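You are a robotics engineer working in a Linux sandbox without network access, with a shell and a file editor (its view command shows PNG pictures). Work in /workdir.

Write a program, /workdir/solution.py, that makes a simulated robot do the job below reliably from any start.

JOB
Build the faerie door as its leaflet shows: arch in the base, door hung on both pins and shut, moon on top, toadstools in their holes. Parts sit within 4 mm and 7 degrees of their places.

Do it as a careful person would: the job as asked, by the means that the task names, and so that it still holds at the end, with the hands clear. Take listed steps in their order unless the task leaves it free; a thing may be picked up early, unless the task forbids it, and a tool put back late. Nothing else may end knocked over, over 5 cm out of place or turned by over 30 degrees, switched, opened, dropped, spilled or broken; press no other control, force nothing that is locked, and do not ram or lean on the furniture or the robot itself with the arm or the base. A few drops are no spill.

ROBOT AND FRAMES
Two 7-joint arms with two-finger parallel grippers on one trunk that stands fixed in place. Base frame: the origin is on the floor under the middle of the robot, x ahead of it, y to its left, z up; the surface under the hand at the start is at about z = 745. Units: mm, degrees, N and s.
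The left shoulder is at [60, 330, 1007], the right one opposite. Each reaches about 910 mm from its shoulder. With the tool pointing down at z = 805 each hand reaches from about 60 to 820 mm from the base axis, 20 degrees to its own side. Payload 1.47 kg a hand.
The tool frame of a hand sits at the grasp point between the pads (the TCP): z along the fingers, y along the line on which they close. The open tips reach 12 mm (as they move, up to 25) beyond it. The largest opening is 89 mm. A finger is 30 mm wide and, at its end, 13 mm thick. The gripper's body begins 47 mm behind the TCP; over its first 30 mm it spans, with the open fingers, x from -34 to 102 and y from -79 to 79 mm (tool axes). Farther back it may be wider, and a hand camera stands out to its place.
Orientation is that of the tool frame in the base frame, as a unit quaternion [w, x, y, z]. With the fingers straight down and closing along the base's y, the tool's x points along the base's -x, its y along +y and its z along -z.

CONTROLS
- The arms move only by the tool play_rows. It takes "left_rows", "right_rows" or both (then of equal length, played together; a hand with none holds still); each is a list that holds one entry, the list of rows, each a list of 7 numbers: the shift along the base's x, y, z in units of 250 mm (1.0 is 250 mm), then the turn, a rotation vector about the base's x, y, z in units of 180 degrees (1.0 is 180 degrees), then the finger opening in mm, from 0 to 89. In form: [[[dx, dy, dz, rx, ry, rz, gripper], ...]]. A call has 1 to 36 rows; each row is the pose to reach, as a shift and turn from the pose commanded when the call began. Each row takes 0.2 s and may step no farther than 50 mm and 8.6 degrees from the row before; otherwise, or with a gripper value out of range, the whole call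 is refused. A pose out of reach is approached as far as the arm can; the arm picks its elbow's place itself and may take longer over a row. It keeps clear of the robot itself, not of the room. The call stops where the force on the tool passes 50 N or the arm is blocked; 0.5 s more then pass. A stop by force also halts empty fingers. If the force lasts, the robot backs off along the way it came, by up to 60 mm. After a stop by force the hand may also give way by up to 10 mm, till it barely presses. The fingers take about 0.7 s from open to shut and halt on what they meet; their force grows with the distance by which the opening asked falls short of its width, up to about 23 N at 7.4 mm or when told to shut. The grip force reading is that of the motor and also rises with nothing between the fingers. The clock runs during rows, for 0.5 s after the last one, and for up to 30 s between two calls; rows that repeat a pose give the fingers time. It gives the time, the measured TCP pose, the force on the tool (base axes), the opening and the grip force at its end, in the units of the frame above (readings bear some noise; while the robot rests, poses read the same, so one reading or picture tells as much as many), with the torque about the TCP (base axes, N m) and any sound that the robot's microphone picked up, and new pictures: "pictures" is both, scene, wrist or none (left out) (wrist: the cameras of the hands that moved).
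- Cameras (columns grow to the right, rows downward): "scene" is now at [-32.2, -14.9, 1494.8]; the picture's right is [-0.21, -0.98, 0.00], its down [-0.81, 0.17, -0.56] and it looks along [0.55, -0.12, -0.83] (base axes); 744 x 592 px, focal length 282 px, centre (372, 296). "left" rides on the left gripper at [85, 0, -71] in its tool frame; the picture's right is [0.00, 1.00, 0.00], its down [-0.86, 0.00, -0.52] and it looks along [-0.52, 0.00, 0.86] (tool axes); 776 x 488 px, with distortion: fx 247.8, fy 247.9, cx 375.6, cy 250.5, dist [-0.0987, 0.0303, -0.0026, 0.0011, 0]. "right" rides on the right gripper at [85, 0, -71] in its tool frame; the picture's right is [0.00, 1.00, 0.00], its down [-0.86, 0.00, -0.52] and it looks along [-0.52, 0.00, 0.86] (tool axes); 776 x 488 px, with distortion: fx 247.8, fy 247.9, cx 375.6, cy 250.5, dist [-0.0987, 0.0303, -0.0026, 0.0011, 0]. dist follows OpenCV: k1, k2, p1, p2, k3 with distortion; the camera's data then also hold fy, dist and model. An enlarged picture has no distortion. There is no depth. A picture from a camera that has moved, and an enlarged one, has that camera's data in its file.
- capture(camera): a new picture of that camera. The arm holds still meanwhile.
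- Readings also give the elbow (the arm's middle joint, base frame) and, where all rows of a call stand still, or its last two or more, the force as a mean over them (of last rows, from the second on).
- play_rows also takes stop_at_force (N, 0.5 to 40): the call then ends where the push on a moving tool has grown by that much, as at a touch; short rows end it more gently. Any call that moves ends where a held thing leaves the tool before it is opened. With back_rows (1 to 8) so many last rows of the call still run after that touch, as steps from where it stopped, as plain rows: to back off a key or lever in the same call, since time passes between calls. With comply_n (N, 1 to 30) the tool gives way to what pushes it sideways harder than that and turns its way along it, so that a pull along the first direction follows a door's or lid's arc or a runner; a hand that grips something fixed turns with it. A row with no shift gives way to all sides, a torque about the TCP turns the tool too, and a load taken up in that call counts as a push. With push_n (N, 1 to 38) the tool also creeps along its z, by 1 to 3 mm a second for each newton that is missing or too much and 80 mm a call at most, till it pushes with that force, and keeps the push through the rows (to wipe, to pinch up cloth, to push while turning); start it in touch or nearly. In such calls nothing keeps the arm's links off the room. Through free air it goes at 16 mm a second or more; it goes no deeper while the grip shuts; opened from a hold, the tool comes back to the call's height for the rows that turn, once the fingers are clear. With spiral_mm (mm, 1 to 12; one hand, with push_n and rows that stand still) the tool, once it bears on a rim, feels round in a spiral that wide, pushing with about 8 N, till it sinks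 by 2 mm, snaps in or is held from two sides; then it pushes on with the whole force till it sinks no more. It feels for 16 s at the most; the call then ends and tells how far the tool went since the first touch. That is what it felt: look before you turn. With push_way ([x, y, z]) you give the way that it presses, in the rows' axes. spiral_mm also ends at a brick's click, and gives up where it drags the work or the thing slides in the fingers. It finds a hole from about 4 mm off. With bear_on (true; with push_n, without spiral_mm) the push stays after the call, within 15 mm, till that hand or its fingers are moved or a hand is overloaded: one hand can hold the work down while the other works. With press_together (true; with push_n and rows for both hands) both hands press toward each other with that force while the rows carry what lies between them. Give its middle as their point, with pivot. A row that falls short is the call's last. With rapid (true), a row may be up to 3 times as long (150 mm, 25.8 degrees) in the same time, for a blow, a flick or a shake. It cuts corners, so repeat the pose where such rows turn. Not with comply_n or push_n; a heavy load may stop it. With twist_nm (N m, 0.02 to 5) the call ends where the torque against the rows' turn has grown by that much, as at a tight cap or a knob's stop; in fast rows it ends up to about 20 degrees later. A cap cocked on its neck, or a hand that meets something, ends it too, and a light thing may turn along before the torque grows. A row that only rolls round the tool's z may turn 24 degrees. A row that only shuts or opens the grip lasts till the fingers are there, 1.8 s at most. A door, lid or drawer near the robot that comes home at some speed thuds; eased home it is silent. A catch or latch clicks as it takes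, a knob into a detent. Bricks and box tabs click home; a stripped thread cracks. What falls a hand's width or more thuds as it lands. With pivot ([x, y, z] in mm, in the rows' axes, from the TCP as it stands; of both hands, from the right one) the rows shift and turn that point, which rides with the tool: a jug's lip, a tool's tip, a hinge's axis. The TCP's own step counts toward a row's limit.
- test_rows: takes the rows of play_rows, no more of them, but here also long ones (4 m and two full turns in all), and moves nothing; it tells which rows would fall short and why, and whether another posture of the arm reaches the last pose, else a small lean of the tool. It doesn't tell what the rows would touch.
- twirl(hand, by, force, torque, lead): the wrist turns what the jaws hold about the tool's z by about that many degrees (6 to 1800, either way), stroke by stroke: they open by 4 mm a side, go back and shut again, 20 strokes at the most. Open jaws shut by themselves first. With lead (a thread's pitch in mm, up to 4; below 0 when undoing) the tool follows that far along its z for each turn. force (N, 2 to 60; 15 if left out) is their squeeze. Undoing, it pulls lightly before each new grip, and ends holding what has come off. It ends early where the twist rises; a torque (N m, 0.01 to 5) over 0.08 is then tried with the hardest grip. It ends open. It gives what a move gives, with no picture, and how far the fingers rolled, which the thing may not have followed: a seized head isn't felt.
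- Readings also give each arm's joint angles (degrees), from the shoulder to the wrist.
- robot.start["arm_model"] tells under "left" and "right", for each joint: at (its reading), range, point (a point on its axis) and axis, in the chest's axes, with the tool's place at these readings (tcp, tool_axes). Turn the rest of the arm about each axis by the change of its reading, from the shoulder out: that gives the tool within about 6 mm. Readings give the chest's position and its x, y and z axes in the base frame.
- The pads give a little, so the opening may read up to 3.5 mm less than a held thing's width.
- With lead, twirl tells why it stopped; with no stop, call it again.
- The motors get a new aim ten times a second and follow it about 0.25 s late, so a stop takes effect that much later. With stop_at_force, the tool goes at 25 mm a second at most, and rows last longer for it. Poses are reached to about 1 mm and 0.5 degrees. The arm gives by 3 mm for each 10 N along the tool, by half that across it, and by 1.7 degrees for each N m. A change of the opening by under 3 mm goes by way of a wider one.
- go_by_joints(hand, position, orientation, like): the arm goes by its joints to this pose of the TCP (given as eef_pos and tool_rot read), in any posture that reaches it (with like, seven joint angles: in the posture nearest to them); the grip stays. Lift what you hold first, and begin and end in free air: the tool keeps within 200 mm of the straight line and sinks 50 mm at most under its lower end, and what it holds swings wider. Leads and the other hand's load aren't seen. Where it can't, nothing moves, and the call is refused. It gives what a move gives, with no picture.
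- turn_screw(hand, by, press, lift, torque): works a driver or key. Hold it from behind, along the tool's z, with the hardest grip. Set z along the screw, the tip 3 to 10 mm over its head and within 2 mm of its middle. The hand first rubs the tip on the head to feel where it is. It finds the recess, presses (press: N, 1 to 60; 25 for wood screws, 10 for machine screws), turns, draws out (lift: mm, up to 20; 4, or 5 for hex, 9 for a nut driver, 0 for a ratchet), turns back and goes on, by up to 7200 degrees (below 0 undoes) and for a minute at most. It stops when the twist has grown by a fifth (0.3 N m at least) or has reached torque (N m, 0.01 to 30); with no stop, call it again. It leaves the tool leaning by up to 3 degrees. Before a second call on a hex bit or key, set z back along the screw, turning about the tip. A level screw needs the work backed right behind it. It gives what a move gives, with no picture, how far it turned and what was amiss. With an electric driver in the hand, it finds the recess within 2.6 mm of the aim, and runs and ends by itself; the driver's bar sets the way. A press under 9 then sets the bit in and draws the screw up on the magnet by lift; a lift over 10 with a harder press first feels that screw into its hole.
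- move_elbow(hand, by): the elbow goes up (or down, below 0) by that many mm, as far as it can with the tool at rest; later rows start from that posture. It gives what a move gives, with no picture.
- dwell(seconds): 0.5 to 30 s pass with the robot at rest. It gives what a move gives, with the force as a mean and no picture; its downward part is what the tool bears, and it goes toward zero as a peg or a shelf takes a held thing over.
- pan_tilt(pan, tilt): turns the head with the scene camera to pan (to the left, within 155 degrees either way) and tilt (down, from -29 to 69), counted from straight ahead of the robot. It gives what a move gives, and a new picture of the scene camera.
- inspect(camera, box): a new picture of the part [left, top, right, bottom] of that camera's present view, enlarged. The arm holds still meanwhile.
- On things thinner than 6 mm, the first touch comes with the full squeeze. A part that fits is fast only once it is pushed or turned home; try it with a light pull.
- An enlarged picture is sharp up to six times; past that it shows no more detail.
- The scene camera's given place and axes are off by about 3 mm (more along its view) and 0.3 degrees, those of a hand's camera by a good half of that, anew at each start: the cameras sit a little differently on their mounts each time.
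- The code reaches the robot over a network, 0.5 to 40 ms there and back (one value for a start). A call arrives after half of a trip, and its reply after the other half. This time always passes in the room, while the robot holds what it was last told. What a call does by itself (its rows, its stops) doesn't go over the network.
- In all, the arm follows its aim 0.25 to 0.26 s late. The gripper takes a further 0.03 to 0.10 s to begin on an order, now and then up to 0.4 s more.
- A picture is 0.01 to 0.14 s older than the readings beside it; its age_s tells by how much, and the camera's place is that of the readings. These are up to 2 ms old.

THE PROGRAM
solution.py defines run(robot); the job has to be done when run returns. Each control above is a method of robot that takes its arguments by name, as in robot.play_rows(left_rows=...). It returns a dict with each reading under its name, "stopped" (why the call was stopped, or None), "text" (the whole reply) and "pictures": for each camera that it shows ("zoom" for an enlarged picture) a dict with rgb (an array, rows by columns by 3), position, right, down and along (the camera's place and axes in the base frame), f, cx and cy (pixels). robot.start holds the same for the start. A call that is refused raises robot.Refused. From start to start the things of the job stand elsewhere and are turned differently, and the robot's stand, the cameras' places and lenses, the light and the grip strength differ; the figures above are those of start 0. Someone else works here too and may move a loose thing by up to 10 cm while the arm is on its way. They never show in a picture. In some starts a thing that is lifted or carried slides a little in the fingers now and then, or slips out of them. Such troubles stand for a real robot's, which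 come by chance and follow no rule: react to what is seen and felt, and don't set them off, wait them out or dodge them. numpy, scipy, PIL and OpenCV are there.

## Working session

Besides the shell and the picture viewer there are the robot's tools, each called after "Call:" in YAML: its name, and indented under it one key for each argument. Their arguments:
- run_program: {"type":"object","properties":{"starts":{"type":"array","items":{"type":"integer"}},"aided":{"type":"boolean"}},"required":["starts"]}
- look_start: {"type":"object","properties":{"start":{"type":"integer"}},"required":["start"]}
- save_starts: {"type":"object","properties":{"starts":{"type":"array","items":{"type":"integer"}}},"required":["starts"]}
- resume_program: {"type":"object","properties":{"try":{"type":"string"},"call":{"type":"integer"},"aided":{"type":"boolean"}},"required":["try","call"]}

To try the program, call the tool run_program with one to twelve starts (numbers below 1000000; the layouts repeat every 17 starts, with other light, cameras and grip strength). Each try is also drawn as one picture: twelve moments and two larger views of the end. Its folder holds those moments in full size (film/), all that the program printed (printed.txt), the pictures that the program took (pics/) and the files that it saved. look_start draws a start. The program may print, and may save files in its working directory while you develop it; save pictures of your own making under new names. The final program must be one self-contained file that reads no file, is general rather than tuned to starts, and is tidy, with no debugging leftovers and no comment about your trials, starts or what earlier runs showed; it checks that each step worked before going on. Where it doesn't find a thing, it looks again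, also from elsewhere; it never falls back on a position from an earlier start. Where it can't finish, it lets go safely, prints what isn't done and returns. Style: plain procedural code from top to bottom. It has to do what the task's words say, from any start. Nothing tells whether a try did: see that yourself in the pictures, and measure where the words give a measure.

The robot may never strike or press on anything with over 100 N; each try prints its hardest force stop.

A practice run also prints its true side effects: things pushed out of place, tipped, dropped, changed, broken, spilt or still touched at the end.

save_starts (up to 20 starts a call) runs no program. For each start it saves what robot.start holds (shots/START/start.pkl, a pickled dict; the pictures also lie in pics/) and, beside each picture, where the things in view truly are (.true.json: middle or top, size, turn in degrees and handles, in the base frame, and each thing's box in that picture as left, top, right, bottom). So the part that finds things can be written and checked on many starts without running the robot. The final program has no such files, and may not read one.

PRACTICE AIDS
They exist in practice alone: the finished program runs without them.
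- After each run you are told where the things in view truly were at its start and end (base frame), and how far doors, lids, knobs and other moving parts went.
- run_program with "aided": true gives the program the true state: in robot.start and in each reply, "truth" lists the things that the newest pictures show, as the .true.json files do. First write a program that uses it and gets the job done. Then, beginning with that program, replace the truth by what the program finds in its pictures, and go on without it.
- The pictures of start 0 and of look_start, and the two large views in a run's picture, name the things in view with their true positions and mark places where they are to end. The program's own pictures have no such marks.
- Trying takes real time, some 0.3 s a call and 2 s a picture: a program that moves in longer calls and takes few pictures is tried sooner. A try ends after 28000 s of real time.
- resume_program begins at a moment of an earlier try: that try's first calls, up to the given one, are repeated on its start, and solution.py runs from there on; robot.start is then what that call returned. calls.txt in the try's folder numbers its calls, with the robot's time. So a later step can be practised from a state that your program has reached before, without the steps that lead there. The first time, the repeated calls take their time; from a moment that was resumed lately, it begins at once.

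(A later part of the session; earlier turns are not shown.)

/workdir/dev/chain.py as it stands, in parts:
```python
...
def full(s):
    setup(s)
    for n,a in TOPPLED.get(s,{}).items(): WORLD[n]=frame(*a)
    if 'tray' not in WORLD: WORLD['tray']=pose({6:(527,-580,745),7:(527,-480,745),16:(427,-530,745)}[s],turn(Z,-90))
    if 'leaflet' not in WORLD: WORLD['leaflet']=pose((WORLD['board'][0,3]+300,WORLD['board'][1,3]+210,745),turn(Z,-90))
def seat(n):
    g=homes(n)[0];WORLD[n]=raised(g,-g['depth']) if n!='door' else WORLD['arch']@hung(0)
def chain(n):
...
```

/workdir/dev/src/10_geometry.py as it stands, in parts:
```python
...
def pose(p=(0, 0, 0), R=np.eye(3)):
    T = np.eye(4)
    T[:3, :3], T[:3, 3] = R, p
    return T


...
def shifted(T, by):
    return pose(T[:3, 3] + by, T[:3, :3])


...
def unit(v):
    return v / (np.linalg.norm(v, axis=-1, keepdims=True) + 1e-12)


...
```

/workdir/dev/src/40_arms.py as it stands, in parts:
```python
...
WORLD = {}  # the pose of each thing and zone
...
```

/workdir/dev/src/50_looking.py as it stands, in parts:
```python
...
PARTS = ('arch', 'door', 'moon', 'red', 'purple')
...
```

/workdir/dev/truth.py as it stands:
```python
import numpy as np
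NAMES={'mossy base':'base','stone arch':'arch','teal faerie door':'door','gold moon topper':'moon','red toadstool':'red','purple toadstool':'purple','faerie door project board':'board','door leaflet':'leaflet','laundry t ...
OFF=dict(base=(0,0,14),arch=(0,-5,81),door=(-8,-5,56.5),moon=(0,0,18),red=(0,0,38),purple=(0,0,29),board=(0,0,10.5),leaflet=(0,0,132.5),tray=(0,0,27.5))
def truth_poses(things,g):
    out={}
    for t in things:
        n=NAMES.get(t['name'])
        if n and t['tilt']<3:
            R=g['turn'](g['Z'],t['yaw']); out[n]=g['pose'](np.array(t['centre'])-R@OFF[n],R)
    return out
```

Call:
run_program:
  starts: [65,66,67,68,69,70,71,72,73,74]

```text
start 65: the program ran to its end; ended at 501 s after 219 calls; force stops 0; side effects: none; picture: runs/027_start65/film.png
truly, at the start (base frame, mm): mossy base middle [544.0, -176.0, 768.0], turned -7.0 degrees; stone arch middle [480.0, 90.0, 835.0], turned -90.0 degrees; teal faerie door middle [372.0, 98.0, 810.0], turned -90.0 degrees; gold moon topper middle [251.0, -76.0, 763.0], turned 58.0 degrees; red toadstool middle [503.0, -50.0, 792.0], turned -34.0 degrees; purple toadstool middle [390.0, 16.0, 783.0], turned 121.0 degrees; faerie door project board middle [417.0, -40.0, 755.0], turned -90.0 degrees; door leaflet middle [732.0, 179.0, 878.0], turned -86.0 degrees; folded green t-shirt middle [407.0, 405.0, 776.0], turned -89.0 degrees; folded green t-shirt middle [417.0, 410.0, 755.0], turned -91.0 degrees; purple t-shirt middle [431.0, -538.0, 783.0]; laundry tray middle [427.0, -530.0, 772.0], turned -90.0 degrees
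truly, at the end (base frame, mm): mossy base middle [544.0, -176.0, 768.0], turned -7.0 degrees; stone arch middle [547.0, -151.0, 848.0], turned -7.0 degrees; teal faerie door middle [538.0, -161.0, 842.0], turned -6.0 degrees; gold moon topper middle [548.0, -145.0, 938.0], turned -7.0 degrees; red toadstool middle [609.0, -211.0, 805.0], turned -32.0 degrees; purple toadstool middle [468.0, -196.0, 796.0], turned 119.0 degrees; folded green t-shirt middle [407.0, 405.0, 776.0], turned -89.0 degrees; folded green t-shirt middle [417.0, 410.0, 755.0], turned -91.0 degrees; purple t-shirt middle [431.0, -538.0, 783.0]
The faerie door is built.
calls 219 pics 81 clock 500.6 real 402

start 66: the program ran to its end; ended at 514 s after 224 calls; force stops 0; side effects: none; picture: runs/027_start66/film.png
truly, at the start (base frame, mm): mossy base middle [489.0, -66.0, 768.0], turned -154.0 degrees; stone arch middle [488.0, 109.0, 835.0], turned -91.0 degrees; teal faerie door middle [380.0, 118.0, 810.0], turned -91.0 degrees; gold moon topper middle [262.0, 51.0, 763.0], turned 141.0 degrees; red toadstool middle [604.0, 148.0, 762.0], turned 98.0 degrees; purple toadstool middle [234.0, -173.0, 774.0], turned -16.0 degrees; faerie door project board middle [422.0, -20.0, 755.0], turned -91.0 degrees; folded green t-shirt middle [407.0, 455.0, 776.0], turned -89.0 degrees; folded green t-shirt middle [417.0, 460.0, 755.0], turned -91.0 degrees; door leaflet middle [738.0, 209.0, 878.0], turned -89.0 degrees; purple t-shirt middle [431.0, -488.0, 783.0]; laundry tray middle [427.0, -480.0, 772.0], turned -90.0 degrees
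truly, at the end (base frame, mm): mossy base middle [489.0, -66.0, 768.0], turned -154.0 degrees; stone arch middle [501.0, -89.0, 848.0], turned -154.0 degrees; teal faerie door middle [503.0, -76.0, 842.0], turned -153.0 degrees; gold moon topper middle [503.0, -94.0, 938.0], turned -154.0 degrees; red toadstool middle [416.0, -72.0, 805.0], turned 108.0 degrees; purple toadstool middle [543.0, -7.0, 796.0], turned -16.0 degrees; folded green t-shirt middle [407.0, 455.0, 776.0], turned -89.0 degrees; folded green t-shirt middle [417.0, 460.0, 755.0], turned -91.0 degrees; purple t-shirt middle [431.0, -488.0, 783.0]; laundry tray middle [427.0, -480.0, 772.0], turned -90.0 degrees
The faerie door is built.
calls 224 pics 84 clock 514.0 real 418

start 67: the program ran to its end; ended at 722 s after 310 calls; force stops 0; side effects: none; picture: runs/027_start67/film.png
truly, at the start (base frame, mm): mossy base middle [511.0, -66.0, 768.0], turned -172.0 degrees; stone arch middle [478.0, 102.0, 835.0], turned -90.0 degrees; teal faerie door middle [370.0, 111.0, 810.0], turned -90.0 degrees; gold moon topper middle [344.0, -332.0, 763.0], turned -19.0 degrees; red toadstool middle [301.0, -32.0, 792.0], turned 170.0 degrees; purple toadstool middle [236.0, -282.0, 774.0], turned 96.0 degrees; faerie door project board middle [414.0, -28.0, 755.0], turned -90.0 degrees; door leaflet middle [745.0, 173.0, 878.0], turned -90.0 degrees; folded green t-shirt middle [407.0, 405.0, 776.0], turned -89.0 degrees; folded green t-shirt middle [417.0, 409.0, 755.0], turned -91.0 degrees
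truly, at the end (base frame, mm): mossy base middle [511.0, -66.0, 768.0], turned -172.0 degrees; stone arch middle [514.0, -90.0, 848.0], turned -172.0 degrees; teal faerie door middle [520.0, -79.0, 842.0], turned -171.0 degrees; gold moon topper middle [514.0, -97.0, 938.0], turned -172.0 degrees; red toadstool middle [439.0, -49.0, 805.0], turned 171.0 degrees; purple toadstool middle [579.0, -27.0, 796.0], turned -62.0 degrees; folded green t-shirt middle [407.0, 405.0, 776.0], turned -89.0 degrees; folded green t-shirt middle [417.0, 409.0, 755.0], turned -91.0 degrees; purple t-shirt middle [431.0, -538.0, 783.0]
moon: the moon left the fingers
moon: there is no way to move the moon
purple: the purple left the fingers
The faerie door is built.
calls 310 pics 110 clock 721.5 real 601

start 68: the program ran to its end; ended at 529 s after 230 calls; force stops 0; side effects: none; picture: runs/027_start68/film.png
truly, at the start (base frame, mm): mossy base middle [449.0, -344.0, 768.0], turned -12.0 degrees; stone arch middle [502.0, -11.0, 835.0], turned -98.0 degrees; teal faerie door middle [396.0, 12.0, 810.0], turned -98.0 degrees; gold moon topper middle [492.0, -106.0, 772.0], turned -176.0 degrees; red toadstool middle [359.0, -208.0, 792.0], turned 141.0 degrees; purple toadstool middle [344.0, -21.0, 783.0], turned -62.0 degrees; purple t-shirt middle [431.0, -588.0, 783.0]; faerie door project board middle [421.0, -131.0, 755.0], turned -98.0 degrees; laundry tray middle [427.0, -580.0, 772.0], turned -90.0 degrees; door leaflet middle [715.0, 87.0, 878.0], turned -90.0 degrees
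truly, at the end (base frame, mm): mossy base middle [449.0, -344.0, 768.0], turned -12.0 degrees; stone arch middle [454.0, -320.0, 848.0], turned -12.0 degrees; teal faerie door middle [444.0, -329.0, 842.0], turned -12.0 degrees; gold moon topper middle [456.0, -313.0, 938.0], turned 169.0 degrees; red toadstool middle [510.0, -384.0, 805.0], turned 144.0 degrees; purple toadstool middle [371.0, -358.0, 796.0], turned -68.0 degrees; folded green t-shirt middle [407.0, 355.0, 776.0], turned -89.0 degrees; folded green t-shirt middle [417.0, 360.0, 755.0], turned -91.0 degrees; half moon middle [372.0, 553.0, 751.0], turned -65.0 degrees
The faerie door is built.
calls 230 pics 91 clock 529.4 real 441

start 69: the program ran to its end; ended at 484 s after 216 calls; force stops 0; side effects: none; picture: runs/027_start69/film.png
truly, at the start (base frame, mm): mossy base middle [437.0, -92.0, 768.0], turned -81.0 degrees; stone arch middle [490.0, 109.0, 835.0], turned -90.0 degrees; teal faerie door middle [382.0, 118.0, 810.0], turned -90.0 degrees; gold moon topper middle [247.0, -91.0, 763.0], turned 95.0 degrees; red toadstool middle [327.0, 129.0, 792.0], turned -171.0 degrees; purple toadstool middle [435.0, -266.0, 774.0], turned -134.0 degrees; faerie door project board middle [426.0, -20.0, 755.0], turned -90.0 degrees; purple t-shirt middle [431.0, -488.0, 783.0]; laundry tray middle [427.0, -480.0, 772.0], turned -90.0 degrees
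truly, at the end (base frame, mm): mossy base middle [437.0, -92.0, 768.0], turned -81.0 degrees; stone arch middle [462.0, -89.0, 848.0], turned -81.0 degrees; teal faerie door middle [450.0, -83.0, 842.0], turned -80.0 degrees; gold moon topper middle [469.0, -87.0, 938.0], turned 99.0 degrees; red toadstool middle [421.0, -164.0, 805.0], turned -166.0 degrees; purple toadstool middle [397.0, -24.0, 796.0], turned -134.0 degrees; folded green t-shirt middle [407.0, 455.0, 776.0], turned -89.0 degrees; folded green t-shirt middle [417.0, 460.0, 755.0], turned -91.0 degrees; purple t-shirt middle [431.0, -488.0, 783.0]; laundry tray middle [427.0, -480.0, 772.0], turned -90.0 degrees
The faerie door is built.
calls 216 pics 81 clock 483.9 real 392

start 70: the program ran to its end; ended at 1102 s after 298 calls; force stops 0; side effects: none; picture: runs/027_start70/film.png
truly, at the start (base frame, mm): mossy base middle [494.0, -282.0, 768.0], turned -96.0 degrees; stone arch middle [539.0, -56.0, 835.0], turned -96.0 degrees; teal faerie door middle [432.0, -36.0, 810.0], turned -96.0 degrees; gold moon topper middle [594.0, -32.0, 772.0], turned 75.0 degrees; red toadstool middle [315.0, -289.0, 792.0], turned 171.0 degrees; purple toadstool middle [614.0, -151.0, 774.0], turned -153.0 degrees; purple t-shirt middle [481.0, -638.0, 783.0]; laundry tray middle [477.0, -630.0, 772.0], turned -90.0 degrees; faerie door project board middle [461.0, -178.0, 755.0], turned -96.0 degrees; door leaflet middle [786.0, 27.0, 878.0], turned -93.0 degrees; folded green t-shirt middle [457.0, 305.0, 776.0], turned -89.0 degrees; folded green t-shirt middle [467.0, 310.0, 755.0], turned -91.0 degrees
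truly, at the end (base frame, mm): mossy base middle [494.0, -282.0, 768.0], turned -96.0 degrees; stone arch middle [518.0, -285.0, 848.0], turned -96.0 degrees; teal faerie door middle [509.0, -276.0, 842.0], turned -96.0 degrees; gold moon topper middle [525.0, -286.0, 938.0], turned 84.0 degrees; red toadstool middle [461.0, -490.0, 762.0], turned -72.0 degrees; purple toadstool middle [614.0, -151.0, 774.0], turned -153.0 degrees; folded green t-shirt middle [457.0, 305.0, 776.0], turned -89.0 degrees; folded green t-shirt middle [467.0, 310.0, 755.0], turned -91.0 degrees; half moon middle [422.0, 503.0, 751.0], turned -65.0 degrees; sign letter a middle [337.0, 497.0, 751.0], turned -70.0 degrees
red: the red left the fingers
red: there is no way to move the red
red: there is no way to move the red
red: there is no way to move the red
red: there is no way to move the red
red: there is no way to move the red
red: there is no way to move the red
red: there is no way to move the red
red: there is no way to move the red
red: there is no way to move the red
red: there is no way to move the red
red: there is no way to move the red
red: there is no way to move the red
red: there is no way to move the red
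Not done: red, purple
calls 298 pics 114 clock 1102.4 real 1044

start 71: the program ran to its end; ended at 564 s after 264 calls; force stops 0; side effects: none; picture: runs/027_start71/film.png
truly, at the start (base frame, mm): mossy base middle [504.0, -144.0, 768.0], turned 127.0 degrees; stone arch middle [486.0, 98.0, 835.0], turned -90.0 degrees; teal faerie door middle [378.0, 105.0, 810.0], turned -90.0 degrees; gold moon topper middle [235.0, -71.0, 763.0], turned 49.0 degrees; red toadstool middle [326.0, -48.0, 792.0], turned 18.0 degrees; purple toadstool middle [311.0, 36.0, 783.0], turned 171.0 degrees; faerie door project board middle [424.0, -32.0, 755.0], turned -90.0 degrees; purple t-shirt middle [431.0, -538.0, 783.0]; laundry tray middle [427.0, -530.0, 772.0], turned -90.0 degrees; folded green t-shirt middle [407.0, 405.0, 776.0], turned -89.0 degrees; folded green t-shirt middle [417.0, 410.0, 755.0], turned -91.0 degrees; door leaflet middle [737.0, 160.0, 878.0], turned -90.0 degrees
truly, at the end (base frame, mm): mossy base middle [504.0, -144.0, 768.0], turned 127.0 degrees; stone arch middle [484.0, -159.0, 848.0], turned 127.0 degrees; teal faerie door middle [497.0, -159.0, 842.0], turned 127.0 degrees; gold moon topper middle [479.0, -163.0, 938.0], turned 127.0 degrees; red toadstool middle [484.0, -73.0, 805.0], turned 23.0 degrees; purple toadstool middle [571.0, -185.0, 796.0], turned 170.0 degrees; folded green t-shirt middle [407.0, 405.0, 776.0], turned -89.0 degrees; folded green t-shirt middle [417.0, 410.0, 755.0], turned -91.0 degrees; purple t-shirt middle [431.0, -538.0, 783.0]
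purple: the purple left the fingers
The faerie door is built.
calls 264 pics 101 clock 564.3 real 477

start 72: the program ran to its end; ended at 576 s after 247 calls; force stops 0; side effects: none; picture: runs/027_start72/film.png
truly, at the start (base frame, mm): mossy base middle [560.0, -49.0, 768.0], turned -9.0 degrees; stone arch middle [531.0, 184.0, 835.0], turned -90.0 degrees; teal faerie door middle [423.0, 192.0, 810.0], turned -90.0 degrees; gold moon topper middle [463.0, 115.0, 772.0], turned -39.0 degrees; red toadstool middle [462.0, -211.0, 783.0], turned -55.0 degrees; purple toadstool middle [292.0, -29.0, 774.0], turned -140.0 degrees; faerie door project board middle [468.0, 54.0, 755.0], turned -90.0 degrees; purple t-shirt middle [481.0, -438.0, 783.0]; laundry tray middle [477.0, -430.0, 772.0], turned -90.0 degrees
truly, at the end (base frame, mm): mossy base middle [560.0, -49.0, 768.0], turned -9.0 degrees; stone arch middle [564.0, -25.0, 848.0], turned -8.0 degrees; teal faerie door middle [555.0, -34.0, 842.0], turned -8.0 degrees; gold moon topper middle [565.0, -19.0, 938.0], turned -8.0 degrees; red toadstool middle [624.0, -85.0, 805.0], turned 13.0 degrees; purple toadstool middle [483.0, -67.0, 796.0], turned -144.0 degrees; folded green t-shirt middle [457.0, 505.0, 776.0], turned -89.0 degrees; purple t-shirt middle [481.0, -438.0, 783.0]; folded green t-shirt middle [467.0, 510.0, 755.0], turned -91.0 degrees; laundry tray middle [477.0, -430.0, 772.0], turned -90.0 degrees
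red: the red is not where it was
The faerie door is built.
calls 247 pics 98 clock 575.9 real 461

start 73: the program ran to its end; ended at 524 s after 223 calls; force stops 0; side effects: none; picture: runs/027_start73/film.png
truly, at the start (base frame, mm): mossy base middle [509.0, -199.0, 768.0], turned -44.0 degrees; stone arch middle [489.0, 83.0, 835.0], turned -90.0 degrees; teal faerie door middle [380.0, 91.0, 810.0], turned -90.0 degrees; gold moon topper middle [338.0, -303.0, 752.0], turned -138.0 degrees; red toadstool middle [261.0, 58.0, 783.0], turned -77.0 degrees; purple toadstool middle [442.0, -33.0, 783.0], turned -170.0 degrees; faerie door project board middle [424.0, -47.0, 755.0], turned -90.0 degrees; door leaflet middle [693.0, 227.0, 878.0], turned -88.0 degrees; folded green t-shirt middle [407.0, 405.0, 776.0], turned -89.0 degrees; folded green t-shirt middle [417.0, 410.0, 755.0], turned -91.0 degrees; purple t-shirt middle [431.0, -538.0, 783.0]; laundry tray middle [427.0, -530.0, 772.0], turned -90.0 degrees
truly, at the end (base frame, mm): mossy base middle [509.0, -199.0, 768.0], turned -44.0 degrees; stone arch middle [527.0, -181.0, 848.0], turned -44.0 degrees; teal faerie door middle [514.0, -183.0, 842.0], turned -44.0 degrees; gold moon topper middle [532.0, -177.0, 938.0], turned -45.0 degrees; red toadstool middle [540.0, -266.0, 805.0], turned -79.0 degrees; purple toadstool middle [436.0, -168.0, 796.0], turned -170.0 degrees; folded green t-shirt middle [407.0, 405.0, 776.0], turned -89.0 degrees; folded green t-shirt middle [417.0, 410.0, 755.0], turned -91.0 degrees; purple t-shirt middle [431.0, -538.0, 783.0]
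The faerie door is built.
calls 223 pics 82 clock 523.6 real 422

start 74: the program ran to its end; ended at 638 s after 286 calls; force stops 0; side effects: none; picture: runs/027_start74/film.png
truly, at the start (base frame, mm): mossy base middle [626.0, -206.0, 768.0], turned -68.0 degrees; stone arch middle [581.0, 40.0, 835.0], turned -90.0 degrees; teal faerie door middle [472.0, 48.0, 810.0], turned -90.0 degrees; gold moon topper middle [341.0, -273.0, 760.0], turned -156.0 degrees; red toadstool middle [379.0, -313.0, 766.0], turned -175.0 degrees; purple toadstool middle [338.0, -204.0, 774.0], turned 13.0 degrees; purple t-shirt middle [531.0, -588.0, 783.0]; faerie door project board middle [517.0, -90.0, 755.0], turned -90.0 degrees; laundry tray middle [527.0, -580.0, 772.0], turned -90.0 degrees
truly, at the end (base frame, mm): mossy base middle [626.0, -206.0, 768.0], turned -68.0 degrees; stone arch middle [649.0, -197.0, 848.0], turned -67.0 degrees; teal faerie door middle [636.0, -194.0, 842.0], turned -67.0 degrees; gold moon topper middle [654.0, -194.0, 938.0], turned -68.0 degrees; red toadstool middle [626.0, -279.0, 805.0], turned 166.0 degrees; purple toadstool middle [571.0, -150.0, 796.0], turned 59.0 degrees; folded green t-shirt middle [507.0, 355.0, 776.0], turned -89.0 degrees; folded green t-shirt middle [517.0, 359.0, 755.0], turned -91.0 degrees; sign letter a middle [387.0, 547.0, 751.0], turned -70.0 degrees
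The faerie door is built.
calls 286 pics 100 clock 637.8 real 576
```

```bash
cd /workdir && python3 dev/stat.py 027 | cut -c1-420; L=runs/027_start70/log.txt; n=$(grep -n "fit_part red" $L | head -1 | cut -d: -f1); sed -n "$n,+62p" $L | cut -c1-210
```

```text
027_start65 survey |arch:r(0,0,0) ok[2.1] |door:r(0,0,0) ok[2.2] shut_door |moon:r(2,10,180) ok[2.6] |red:r(0,0,0) slid(3mm,3d) ok[2.1] |purple:r(0,0,0) ok[2.5] left[]
027_start66 survey |arch:l(0,0,0) ok[2.4] |door:l(0,0,0) ok[2.9] shut_door |moon:r(2,0,180) ok[2.] |red:r(1,-80,180) ok[1.5] |purple:l(0,0,180) ok[3.3] left[]
027_start67 survey |arch:l(0,0,0) ok[2.7] |door:l(0,0,0) ok[2.1] shut_door |moon:r(2,20,180) !!the moon left the fingers survey !!there is no way to move the moon |moon:r(2,-40,0) ok[2.4] |red:r(0,0,0) ok[2.5] |purple:l(0,0,180) !!the purple left the fingers survey |purple:r(0,-40,180) slid(3mm,3d) MISS[18.] ok[2.5] left[]
027_start68 survey |arch:r(0,0,0) slid(5mm,0d) ok[2.8] |door:r(0,0,0) ok[2.5] shut_door |moon:r(2,0,180) ok[2.2] |red:r(0,-10,0) slid(6mm,5d) ok[2.7] |purple:r(0,-10,0) ok[2.1] left[]
027_start69 survey |arch:l(0,0,0) ok[3.2] |door:l(0,0,0) ok[3.] shut_door |moon:l(2,0,0) ok[2.9] |red:r(0,0,0) ok[2.8] |purple:r(0,0,0) ok[3.1] left[]
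027_start70 survey |arch:r(0,0,0) ok[2.5] |door:r(0,0,0) ok[2.9] shut_door |moon:r(2,0,180) ok[2.6] |red:r(0,-10,180) !!the red left the fingers survey !!there is no way to move the red !!there is no way to move the red !!there is no way to move the red !!there is no way to move the red !!there is no way to move the red !!there is no way to move the red !!there is no way to move the red !!there is no way to move the 
027_start71 survey |arch:l(0,0,0) ok[2.6] |door:r(0,0,0) ok[10.7 2.5] shut_door |moon:r(2,10,0) ok[2.7] |red:r(0,0,180) MISS[16.] ok[2.6] |purple:r(0,0,0) !!the purple left the fingers survey |purple:r(0,0,180) slid(3mm,4d) ok[2.4] left[]
027_start72 survey |arch:l(0,0,0) MISS[15.9] ok[2.3] |door:l(0,0,0) ok[2.8] shut_door |moon:l(2,0,0) ok[2.1] |red:r(0,0,0) !!the red is not where it was |red:r(0,-70,180) ok[1.7] |purple:r(0,0,0) ok[2.7] left[]
027_start73 survey |arch:r(0,0,0) ok[2.9] |door:r(0,0,0) ok[3.2] shut_door |moon:r(2,-70,0) ok[1.9] |red:r(0,0,0) ok[3.7] |purple:r(0,0,180) ok[3.] left[]
027_start74 survey |arch:r(0,0,0) ok[2.1] |door:r(0,0,0) ok[3.3] shut_door |red:r(1,-80,0) toboard ok[1.8] |moon:l(0,50,0) toboard ok[3.7] |moon:r(2,0,180) ok[2.4] |red:r(0,-40,0) slid(3mm,2d) ok[2.1] |purple:r(0,10,180) ok[2.8] left[]
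148  280s  fit_part red 
148  280s   locate red 
149  283s    play r 21 <317.9,-256.3,955.9 yaw90.0 z(-0.000,-0.259,-0.97)> e [ 0.5 -0.3 -0.2] 0.3 F [ 0.8  0.6 -0.4] w 88.4 q [-17 -46  38 150  12  72 -84]   
152  286s    play r 22 <349.3,-292.0,955.9 yaw-0.0 z(-0.259,0.000,-0.97)> e [ 0.   0.7 -0.1] 0.1 F [-0.6 -0.3  0.6] w 88.4 q [-12 -23  16 138   7  78   0]   
153  287s    measure red [#56,#57] <314.1,-288.3,752.7 yaw-157.5 z(0.000,-0.005,1.00)> sure 0.63 moved [2.2 0.5] 
153  288s    measure red [#56,#57] <311.9,-294.5,878.6 yaw-157.7 z(0.035,0.094,-0.99)> sure 0.45 moved [7.1 6. ] 
153  288s   locate -> True
153  290s    plan_move red -> [right,grasp(0, -10, 180)c0<0.0,1.1,69.2 yaw-90.0 z(0.000,-0.174,-0.98)>,goal(base<68.0,-26.0,13.0 yaw-100.0 z(0.000,0.000,1.00)>)] (2.9s)
153  290s   next_move red -> [red,right,grasp(0, -10, 180)c0<0.0,1.1,69.2 yaw-90.0 z(0.000,-0.174,-0.98)>,goal(base<68.0,-26.0,13.0 yaw-100.0 z(0.000,0.000,1.00)>)] (2.9s)
153  290s   take right red grasp(0, -10, 180)c0<0.0,1.1,69.2 yaw-90.0 z(0.000,-0.174,-0.98)> 
154  294s    play r 34 <323.5,-292.8,873.1 yaw157.5 z(-0.161,0.072,-0.98)> e [-1.2  0.1 -0.1] 0.2 F [0.4 0.1 0.3] w 61.6 q [  17  -27  -12  157   -1   58 -151]   
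155  295s    measure red [#58] <314.4,-289.3,752.7 yaw-112.5 z(0.000,-0.005,1.00)> sure 0.77 moved [1.1 0. ] 
156  296s    play r 1 <322.3,-293.1,863.3 yaw157.5 z(-0.161,0.072,-0.98)> e [ 0.2  0.4 -0.7] 0.4 F [-0.2  0.  -0.8] w 61.6 q [  17  -26  -13  158   -1   56 -152]   
157  296s    play r 1 <322.3,-293.1,863.3 yaw157.5 z(-0.161,0.072,-0.98)> e [-0.1  0.2  0.4] 0.3 F [ 0.6 -0.1  0.6] w 61.6 q [  17  -26  -13  158    0   56 -151]   
158  298s    play r 11 <315.5,-290.1,821.9 yaw157.5 z(-0.161,0.072,-0.98)> e [-0.  -1.3  0.2] 0.3 F [-0.6  0.4 -0.6] w 61.6 q [  18  -20  -14  162    0   47 -152] 4  
159  298s    play r 1 <315.5,-290.1,821.9 yaw157.5 z(-0.161,0.072,-0.98)> e [-0.   0.3  0.3] 0.4 F [-0.5  0.4 -0.4] w 61.6 q [  18  -21  -13  162    0   46 -152] 4  
160  299s    play r 6 <315.5,-289.8,822.2 yaw157.7 z(-0.155,0.071,-0.99)> e [ 0.3  0.  -0.4] 0.3 F [0.3 1.1 0.3] w 46.2 q [  18  -20  -13  162    0   46 -152]   
161  301s    play r 11 <315.8,-289.8,846.8 yaw157.3 z(-0.154,0.072,-0.99)> e [0.5 0.3 0.3] 0.0 F [-0.1 -0.4 -0.2] w 46.2 q [  16  -25  -11  161    1   52 -152]   
161  301s   put right goal(base<68.0,-26.0,13.0 yaw-100.0 z(0.000,0.000,1.00)>) 
162  303s    !! put the red left the fingers
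162  303s   recover 
163  305s    play r 10 <384.9,-324.5,1025.8 yaw114.2 z(-0.060,0.139,-0.99)> e [ 0.7 -0.3 -1.4] 0.0 F [ 0.  -0.5 -0.2] w 0.0 q [   8  -27  -10  132    4   78 -116]   
163  305s   locate red 
163  305s    survey 
164  308s     play r 26 <457.8,-24.2,1014.1 yaw120.0 z(0.000,0.000,-1.00)> e [0.4 0.7 0.7] 0.2 F [0.7 0.2 0.1] w 88.8 q [ 24   5  15 103  -1  72 -82]   
166  311s     play r 21 <483.6,-279.8,1014.1 yaw30.0 z(0.000,0.000,-1.00)> e [-2.5  0.5 -0.1] 0.2 F [-0.2  0.5 -0.2] w 88.8 q [  6 -10   1 120   0  70 -23]   
169  316s     play r 43 <373.0,-227.1,995.6 yaw-150.0 z(0.224,0.129,-0.97)> e [ 0.7 -0.3  0.7] 0.2 F [ 0.1 -0.4 -0.5] w 88.8 q [-17 -47  27 150  29  62 143]   
170  317s     measure base [#59,#60,#61] <492.6,-282.0,753.9 yaw-96.5 z(-0.000,0.000,1.00)> sure 0.67 moved [0.5 0.2] 
170  317s     measure board [#59,#60,#61] <461.7,-177.8,745.0 yaw-96.3 z(-0.000,0.000,1.00)> sure 0.37 moved [0.6 0. ] 
171  318s     play r 3 <369.5,-229.8,1014.3 yaw-149.9 z(0.226,0.129,-0.97)> e [-2.1  0.5 -1.1] 0.1 F [ 0.  -0.3  0.4] w 88.8 q [-17 -49  25 149  28  65 143]   
174  320s     align base [-0.   0.3 -0.1] [-0.0, -0.01, 0.0] 0.71
174  321s     measure leaflet [#62] <782.6,27.8,745.0 yaw-92.5 z(0.000,0.000,1.00)> sure 0.42 moved [0.5 0.1] 
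174  321s     measure door [#59,#60,#61,#62] <513.6,-283.6,783.9 yaw-95.7 z(0.004,-0.019,1.00)> sure 0.64 moved [1.9 0.5] 
174  323s     search red -> [<428.4,-506.5,748.2 yaw106.6 z(0.867,0.399,0.30)>,0.57] (1.9s)
174  323s     measure purple [#59,#60,#61,#62] <613.3,-149.8,743.3 yaw58.4 z(0.033,-0.040,1.00)> sure 0.47 moved [5.7 4.3] 
174  323s     measure moon [#59,#60,#61,#62] <523.5,-285.5,920.8 yaw84.2 z(0.047,-0.014,1.00)> sure 0.61 moved [1.5 3.8] 
174  324s     measure arch [#59,#60,#61,#62] <524.7,-285.1,767.7 yaw-96.7 z(-0.005,-0.003,1.00)> sure 0.61 moved [1.1 0.4] 
176  329s    play r 25 <503.5,-452.4,904.9 yaw60.0 z(-0.129,-0.224,-0.97)> e [ 0.3 -0.5 -0. ] 0.3 F [-0.4  0.   0.4] w 88.8 q [  6   6 -16 120 -14  60 -62]   
178  334s    play r 33 <452.8,-420.5,891.6 yaw120.0 z(0.250,-0.433,-0.87)> e [-0.9 -1.1 -1. ] 0.4 F [ 0.1  0.3 -0.8] w 88.8 q [ 10 -15 -15 151 -52  37 -84]   
179  335s    measure red [#63,#64] <427.7,-504.4,751.1 yaw106.3 z(0.876,0.389,0.28)> sure 0.60 moved [3.7 1.1] 
179  335s    measure red [#63,#64] <541.7,-452.9,784.9 yaw108.3 z(-0.903,-0.388,-0.18)> sure 0.23 moved [3.6 6.9] 
179  335s   locate -> True
180  337s    play r 18 <467.7,-414.5,1022.5 yaw90.0 z(-0.000,-0.259,-0.97)> e [1.2 1.6 0.4] 0.5 F [-0.2  0.6  0.2] w 88.8 q [ 13 -14 -15 122 -20  71 -86]   
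182  342s    play r 34 <596.7,-437.1,990.1 yaw30.0 z(-0.433,-0.250,-0.87)> e [-0.5 -0.8 -0.4] 0.3 F [0.2 0.3 1.1] w 88.8 q [  7  41 -19  58  -6 107 -41]   
183  343s    search_flat tray -> [<478.3,-628.3,745.0 yaw-90.1 z(-0.000,0.000,1.00)>,0.25] (0.3s)
183  344s    plan_move red -> None (1.1s)
183  345s    plan_move red -> None (1.2s)
183  347s    plan_move red -> None (2.0s)
183  348s    plan_move red -> None (1.0s)
183  350s    plan_move red -> None (2.2s)
183  354s    plan_move red -> None (3.3s)
183  356s    plan_move red -> None (2.2s)
183  360s    plan_move red -> None (3.7s)
183  364s    plan_move red -> None (4.6s)
183  368s    plan_move red -> None (3.9s)
183  371s    plan_move red -> None (3.2s)
183  374s    plan_move red -> None (2.0s)
183  374s    !! next_move there is no way to move the red
183  374s   recover 
184  384s    play r 4 <607.2,-431.7,1011.6 yaw29.8 z(-0.436,-0.246,-0.87)> e [-0.3  0.7  0.4] 0.2 F [ 0.1 -0.4  0.1] w 88.8 q [  6  46 -19  44  -6 114 -42]   
184  384s   locate red 
185  389s    play r 32 <503.3,-451.0,907.1 yaw60.0 z(-0.129,-0.224,-0.97)> e [-0.2 -0.2  0. ] 0.2 F [ 0.  -0.3 -1.1] w 88.8 q [  7   6 -17 120 -14  60 -62]   
186  394s    route <503.1,-451.2,907.1 yaw60.0 z(-0.129,-0.221,-0.97)> <452.6,-419.2,893.7 yaw120.0 z(0.250,-0.433,-0.87)> 30 2.7s
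```

View /workdir/runs/027_start70/film.png

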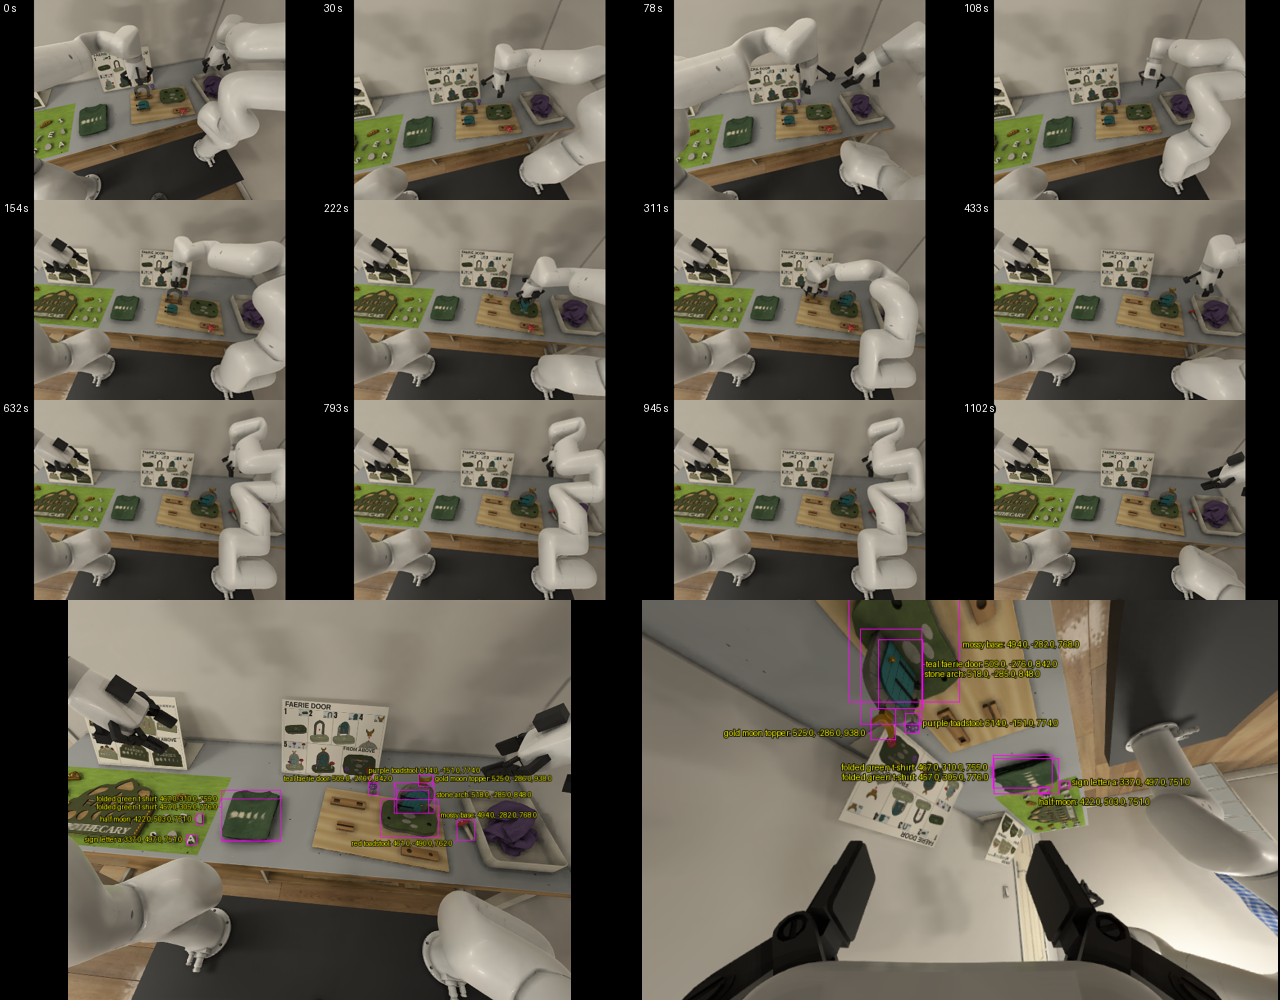

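```bash
cd /workdir && cat dev/chain.py; L=runs/027_start67/log.txt; n=$(grep -n "moon left" $L | head -1 | cut -d: -f1); sed -n "$((n-3)),+75p" $L | grep -v "play \|plan_move moon -> None" | cut -c1-190 | head -40
```

```text
"""offline: chains of moves from random lying poses.  chain.py seed count [name]"""
import sys; sys.argv0=sys.argv; __name__='x'
exec(open('/workdir/dev/plantest.py').read())
def locate(name): pass
def find_tray(): pass
TOPPLED={5:dict(moon=((326.5,-289.4,752),(0.650,-0.759,-0.04),-139.4)),
 6:dict(moon=((356.2,-265.8,752.6),(-0.834,-0.382,0.40),-154.3),red=((378.6,-349.3,750.1),(0.011,0.906,0.42),-7.8)),
 15:dict(red=((567.5,151.9,751.0),(0.956,-0.095,0.28),50.7))}
LEAF={15:(738,209,-89)}
def frame(p,z,yaw):
    z=unit(np.array(z));h=np.array([np.cos(np.radians(yaw)),np.sin(np.radians(yaw)),0]);n=np.cross(h,Z)
    x=unit(np.cross(n,z)) if abs(h@z)>.3 else unit(h-z*(h@z));x=x*np.sign(x@h);return pose(p,np.array([x,np.cross(z,x),z]).T)
def full(s):
    setup(s)
    for n,a in TOPPLED.get(s,{}).items(): WORLD[n]=frame(*a)
    if 'tray' not in WORLD: WORLD['tray']=pose({6:(527,-580,745),7:(527,-480,745),16:(427,-530,745)}[s],turn(Z,-90))
    if 'leaflet' not in WORLD: WORLD['leaflet']=pose((WORLD['board'][0,3]+300,WORLD['board'][1,3]+210,745),turn(Z,-90))
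def seat(n):
    g=homes(n)[0];WORLD[n]=raised(g,-g['depth']) if n!='door' else WORLD['arch']@hung(0)
def chain(n):
    out=[];tried=[]
    for k in range(6):
        t=time.time()
        try: m,h,g,goal=next_move(n,tried)
        except Setback: return False,out+[f'NONE {time.time()-t:.0f}s']
        there=raised(goal,-goal['depth'])
        out.append(f"{m}:{h[0]}{g['kind']}c{g['cost']:.0f} {angle((WORLD[m]@g['T'])[:3,2],-Z):.0f}>{angle((there@g['T'])[:3,2],-Z):.0f} {goal['host'] if goal['host']!='board' else 'stand' if there[2,2]>.9 else 'bed'} {time.time()-t:.0f}s".replace(', ',','))
        WORLD[m]=there;tried.append((m,h,g['kind']))
        if goal['host']!='board': seat(n);return True,out
    return False,out
def drop(n,rng):
    for _ in range(200):
        L=LYING[n] if n not in ("red","purple") else [74*X,165*X,180*X];lean=L[rng.integers(len(L))];R=turn(Z,rng.uniform(0,360))@turn(lean)
        xy=apply(WORLD['board'],(rng.uniform(-260,260),rng.uniform(-170,170),0))
        T=pose(xy+60*Z-R@SHAPES[n]['middle']+Z*40,R)
        gap=lambda T:min(least_gap(SHAPES[m],WORLD[m],apply(T,SHAPES[n]['points'])) for m in WORLD if m not in (n,'clutter','walls'))
        for i in range(150):
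            g=gap(T)
            if g<.2: break
            T=shifted(T,-Z*max(g,.2))
        c=apply(T,SHAPES[n]['middle']);low=corners(n,T)[:,2].min()
        sup=min(gaps(SHAPES[m],apply(inverse(WORLD[m]),[(c[0],c[1],low)]))[0] for m in ('table','board','base'))
        if g>-1 and sup<1.5: return T
if sys.argv[1]=='layouts':
    for s in map(int,sys.argv[2:]):
        full(s);out=[]
        for n in PARTS:
            if n not in WORLD: out.append(n+'?');seat(n);continue
            ok,o=chain(n);out+=o
            if not ok: break
        print(s,' | '.join(out),flush=True)
else:
    for k in range(int(sys.argv[1]),int(sys.argv[1])+int(sys.argv[2])):
        rng=np.random.default_rng(k);s=k%17;full(s);n=sys.argv[3] if len(sys.argv)>3 else PARTS[k%5]
        for m in PARTS[:PARTS.index(n)]: seat(m)
        WORLD[n]=drop(n,rng);B=inverse(WORLD['board'])@WORLD[n];p=apply(B,SHAPES[n]['middle'])
        ok,o=chain(n);print(k,'L',s,n,p.round(),B[2,:3].round(1),'OK ' if ok else 'FAIL',' | '.join(o),flush=True)
137  245s   put right goal(arch<0.0,0.0,153.0 yaw0.0 z(0.000,0.000,1.00)>) 
138  250s    HEARD heard: thud
138  250s    !! put the moon left the fingers
138  250s   recover 
139  251s   locate moon 
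139  251s    survey 
146  266s     measure base [#48,#49,#50] <510.4,-64.8,754.2 yaw-171.5 z(-0.000,-0.000,1.00)> sure 0.60 moved [0.9 0.2] 
146  266s     measure board [#48,#49,#50] <414.0,-25.7,745.0 yaw-90.0 z(-0.000,-0.000,1.00)> sure 0.29 moved [0.8 0.3] 
146  267s     search_flat board -> [<414.0,-25.7,745.0 yaw-90.0 z(-0.000,-0.000,1.00)>,0.29] (0.4s)
150  271s     align base [ 2.  -0.5 -0.3] [0.0, -0.14, -0.16] 0.72
150  271s     measure leaflet [#51] <743.3,174.5,745.0 yaw-89.5 z(-0.000,0.000,1.00)> sure 0.41 moved [0.9 0.2] 
150  271s     measure door [#48,#49,#50,#51] <514.3,-84.9,784.7 yaw-171.0 z(-0.016,-0.004,1.00)> sure 0.57 moved [0.9 0.4] 
150  271s     measure red [#48,#49,#50,#51] <301.7,-32.6,753.6 yaw-57.7 z(-0.003,0.004,1.00)> sure 0.48 moved [1.1 0.4] 
150  272s     measure purple [#48,#49,#50,#51] <237.7,-281.8,745.0 yaw-65.7 z(-0.016,-0.002,1.00)> sure 0.61 moved [1.4 0.3] 
150  274s     search moon -> [<479.0,-169.6,760.8 yaw78.9 z(0.981,-0.193,-0.00)>,0.42] (2.3s)
150  274s     measure arch [#48,#49,#50,#51] <516.3,-95.3,767.2 yaw-171.9 z(-0.011,-0.012,1.00)> sure 0.57 moved [1.1 0.9] 
155  282s    measure moon [#52,#53] <477.7,-169.5,761.0 yaw79.5 z(0.982,-0.183,-0.05)> sure 0.75 moved [1.3 2.7] 
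155  282s   locate -> True
155  288s    !! next_move there is no way to move the moon
155  288s   recover 
156  291s   locate moon 
161  301s    measure moon [#54,#55] <478.1,-169.9,761.6 yaw79.4 z(0.982,-0.185,-0.03)> sure 0.64 moved [0.9 1.1] 
161  301s   locate -> True
161  303s    plan_move moon -> [right,grasp(2, -40, 0)c27<0.0,20.8,40.8 yaw90.0 z(0.000,-0.643,-0.77)>,goal(arch<0.0,0.0,153.0 yaw0.0 z(0.000,0.000,1.00)>)] (1.8s)
161  303s   next_move moon -> [moon,right,grasp(2, -40, 0)c27<0.0,20.8,40.8 yaw90.0 z(0.000,-0.643,-0.77)>,goal(arch<0.0,0.0,153.0 yaw0.0 z(0.000,0.000,1.00)>)] (2.0s)
161  303s   take right moon grasp(2, -40, 0)c27<0.0,20.8,40.8 yaw90.0 z(0.000,-0.643,-0.77)> 
164  310s    measure moon [#56] <478.8,-169.7,761.6 yaw79.3 z(0.982,-0.186,-0.03)> sure 0.68 moved [0.7 0.1] 
169  315s   put right goal(arch<0.0,0.0,153.0 yaw0.0 z(0.000,0.000,1.00)>) 
173  331s    measure arch [#57] <515.4,-96.1,767.2 yaw-171.7 z(-0.005,-0.007,1.00)> sure 0.66 moved [1.2 0.5] 
173  331s    measure arch [#57] <515.4,-96.1,767.2 yaw-171.7 z(-0.005,-0.007,1.00)> sure 0.65 moved [1.2 0.5] 
173  331s    line_up right goal(arch<0.0,0.0,153.0 yaw0.0 z(0.000,0.000,1.00)>) 
176  334s     hold moon #58 [0.8, 0.7] shift [-2.5 -0.5 -2.4] turn [ 0.1  1.6 -0. ] [0.64, 0.64, 0.49] 
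182  340s     hold moon #61 [0.79, 0.68] shift [ 0.2 -0.1  0.2] turn [ 0.2  0.2 -0.1] [0.61, 0.62, 0.53] 
183  342s    lower right goal(arch<0.0,0.0,153.0 yaw0.0 z(0.000,0.000,1.00)>) False 
```

```bash
cd /workdir && cat dev/plantest.py | head -40; cat > /tmp/t70.py <<'E'
import sys; sys.argv=['x','layouts']
exec(open('/workdir/dev/chain.py').read())
def state70():
    full(2)
    for m in PARTS[:3]: seat(m)
    z=unit(np.array([0.876,0.389,0.28]));x=unit(np.cross(Z,z));WORLD['red']=pose((427.7,-504.4,751.1),np.array([x,np.cross(z,x),z]).T)
state70();print({k:v[:3,3].round() for k,v in WORLD.items()})
print('as is',chain('red'))
state70();WORLD['walls']=pose((0,-200,0));print('wall away',chain('red'))
state70();WORLD['tray']=shifted(WORLD['tray'],-200*Y);print('tray away',chain('red'))
state70();WORLD['tray']=shifted(WORLD['tray'],-200*Y);WORLD['walls']=pose((0,-200,0));print('both away',chain('red'))
E
python3 /tmp/t70.py
```

```text
"""offline planner test: python3 dev/plantest.py layouts..."""
import sys,glob,pickle,json,time
sys.path.insert(0,'/workdir/dev')
exec(''.join(open(f).read() for f in sorted(glob.glob('/workdir/dev/src/[1-7]*.py'))))
from truth import *
np.set_printoptions(suppress=True,precision=1,linewidth=170)
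def setup(s):
    st=pickle.load(open(f'/workdir/shots/{s}/start.pkl','rb'));STATE.update(st)
    th=sum([json.load(open(f'/workdir/shots/{s}/pics/000_{c}.true.json'))['things'] for c in ('scene','left','right')],[])
    WORLD.clear();WORLD.update(truth_poses(th,globals()));set_board(WORLD['board']);WORLD['walls']=pose()
    for h in HANDS:
        T=PARKED[h];x,y,z,w=Rotation.from_matrix(T[:3,:3]).as_quat()
        STATE[h+'_eef_pos']=T[:3,3];STATE[h+'_tool_rot']=[w,x,y,z];STATE[h+'_joint angles']=posture(h,T)
def why(hand,T,opening,load=None,ignore=()):
    q=posture(hand,T)
    if q is None: return 'no posture'
    return q.round(),{n:round(room(hand,T,q,opening,load,ignore=[m for m in WORLD if m!=n]),1) for n in ['none']+list(WORLD) if n not in ignore and room(hand,T,q,opening,load,ignore=[m for m in WORLD if m!=n])<10}
if __name__=='__main__':
  for s in map(int,sys.argv[1:]):
    setup(s);out=[]
    for n in PARTS:
        if n not in WORLD: out.append(n+' ?');continue
        t=time.time();p=choose_move(n,[])
        out.append(f"{n}:{p and (p[0][0],p[1]['kind'],round(p[1]['cost']),p[2]['host'])} {time.time()-t:.0f}s".replace("'",'').replace(' ',''))
        g=p[2] if p and p[2]['host']!='board' else homes(n)[0]
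        WORLD[n]=raised(g,-g['depth']) if n!='door' else WORLD['arch']@hung(0)
    print(s,*out,flush=True)
{'base': array([ 494., -282.,  754.]), 'arch': array([ 526., -285.,  768.]), 'door': array([ 514., -284.,  786.]), 'moon': array([ 526., -285.,  921.]), 'red': array([ 428., -504.,  751.]), 'purple': array([ 614., -152.,  745.]), 'board': array([ 461., -178.,  744.]), 'leaflet': array([786.,  27., 746.]), 'tray': array([ 477., -630.,  744.]), 'table': array([ 461., -178.,  744.]), 'clutter': array([ 461., -178.,  744.]), 'walls': array([0., 0., 0.])}
as is (False, ['NONE 27s'])
wall away (False, ['NONE 19s'])
tray away (True, ['red:r(0,80,0)c3 30>80 stand 7s', 'red:r(0,-10,0)c0 10>10 base 2s'])
both away (False, ['NONE 134s'])
```

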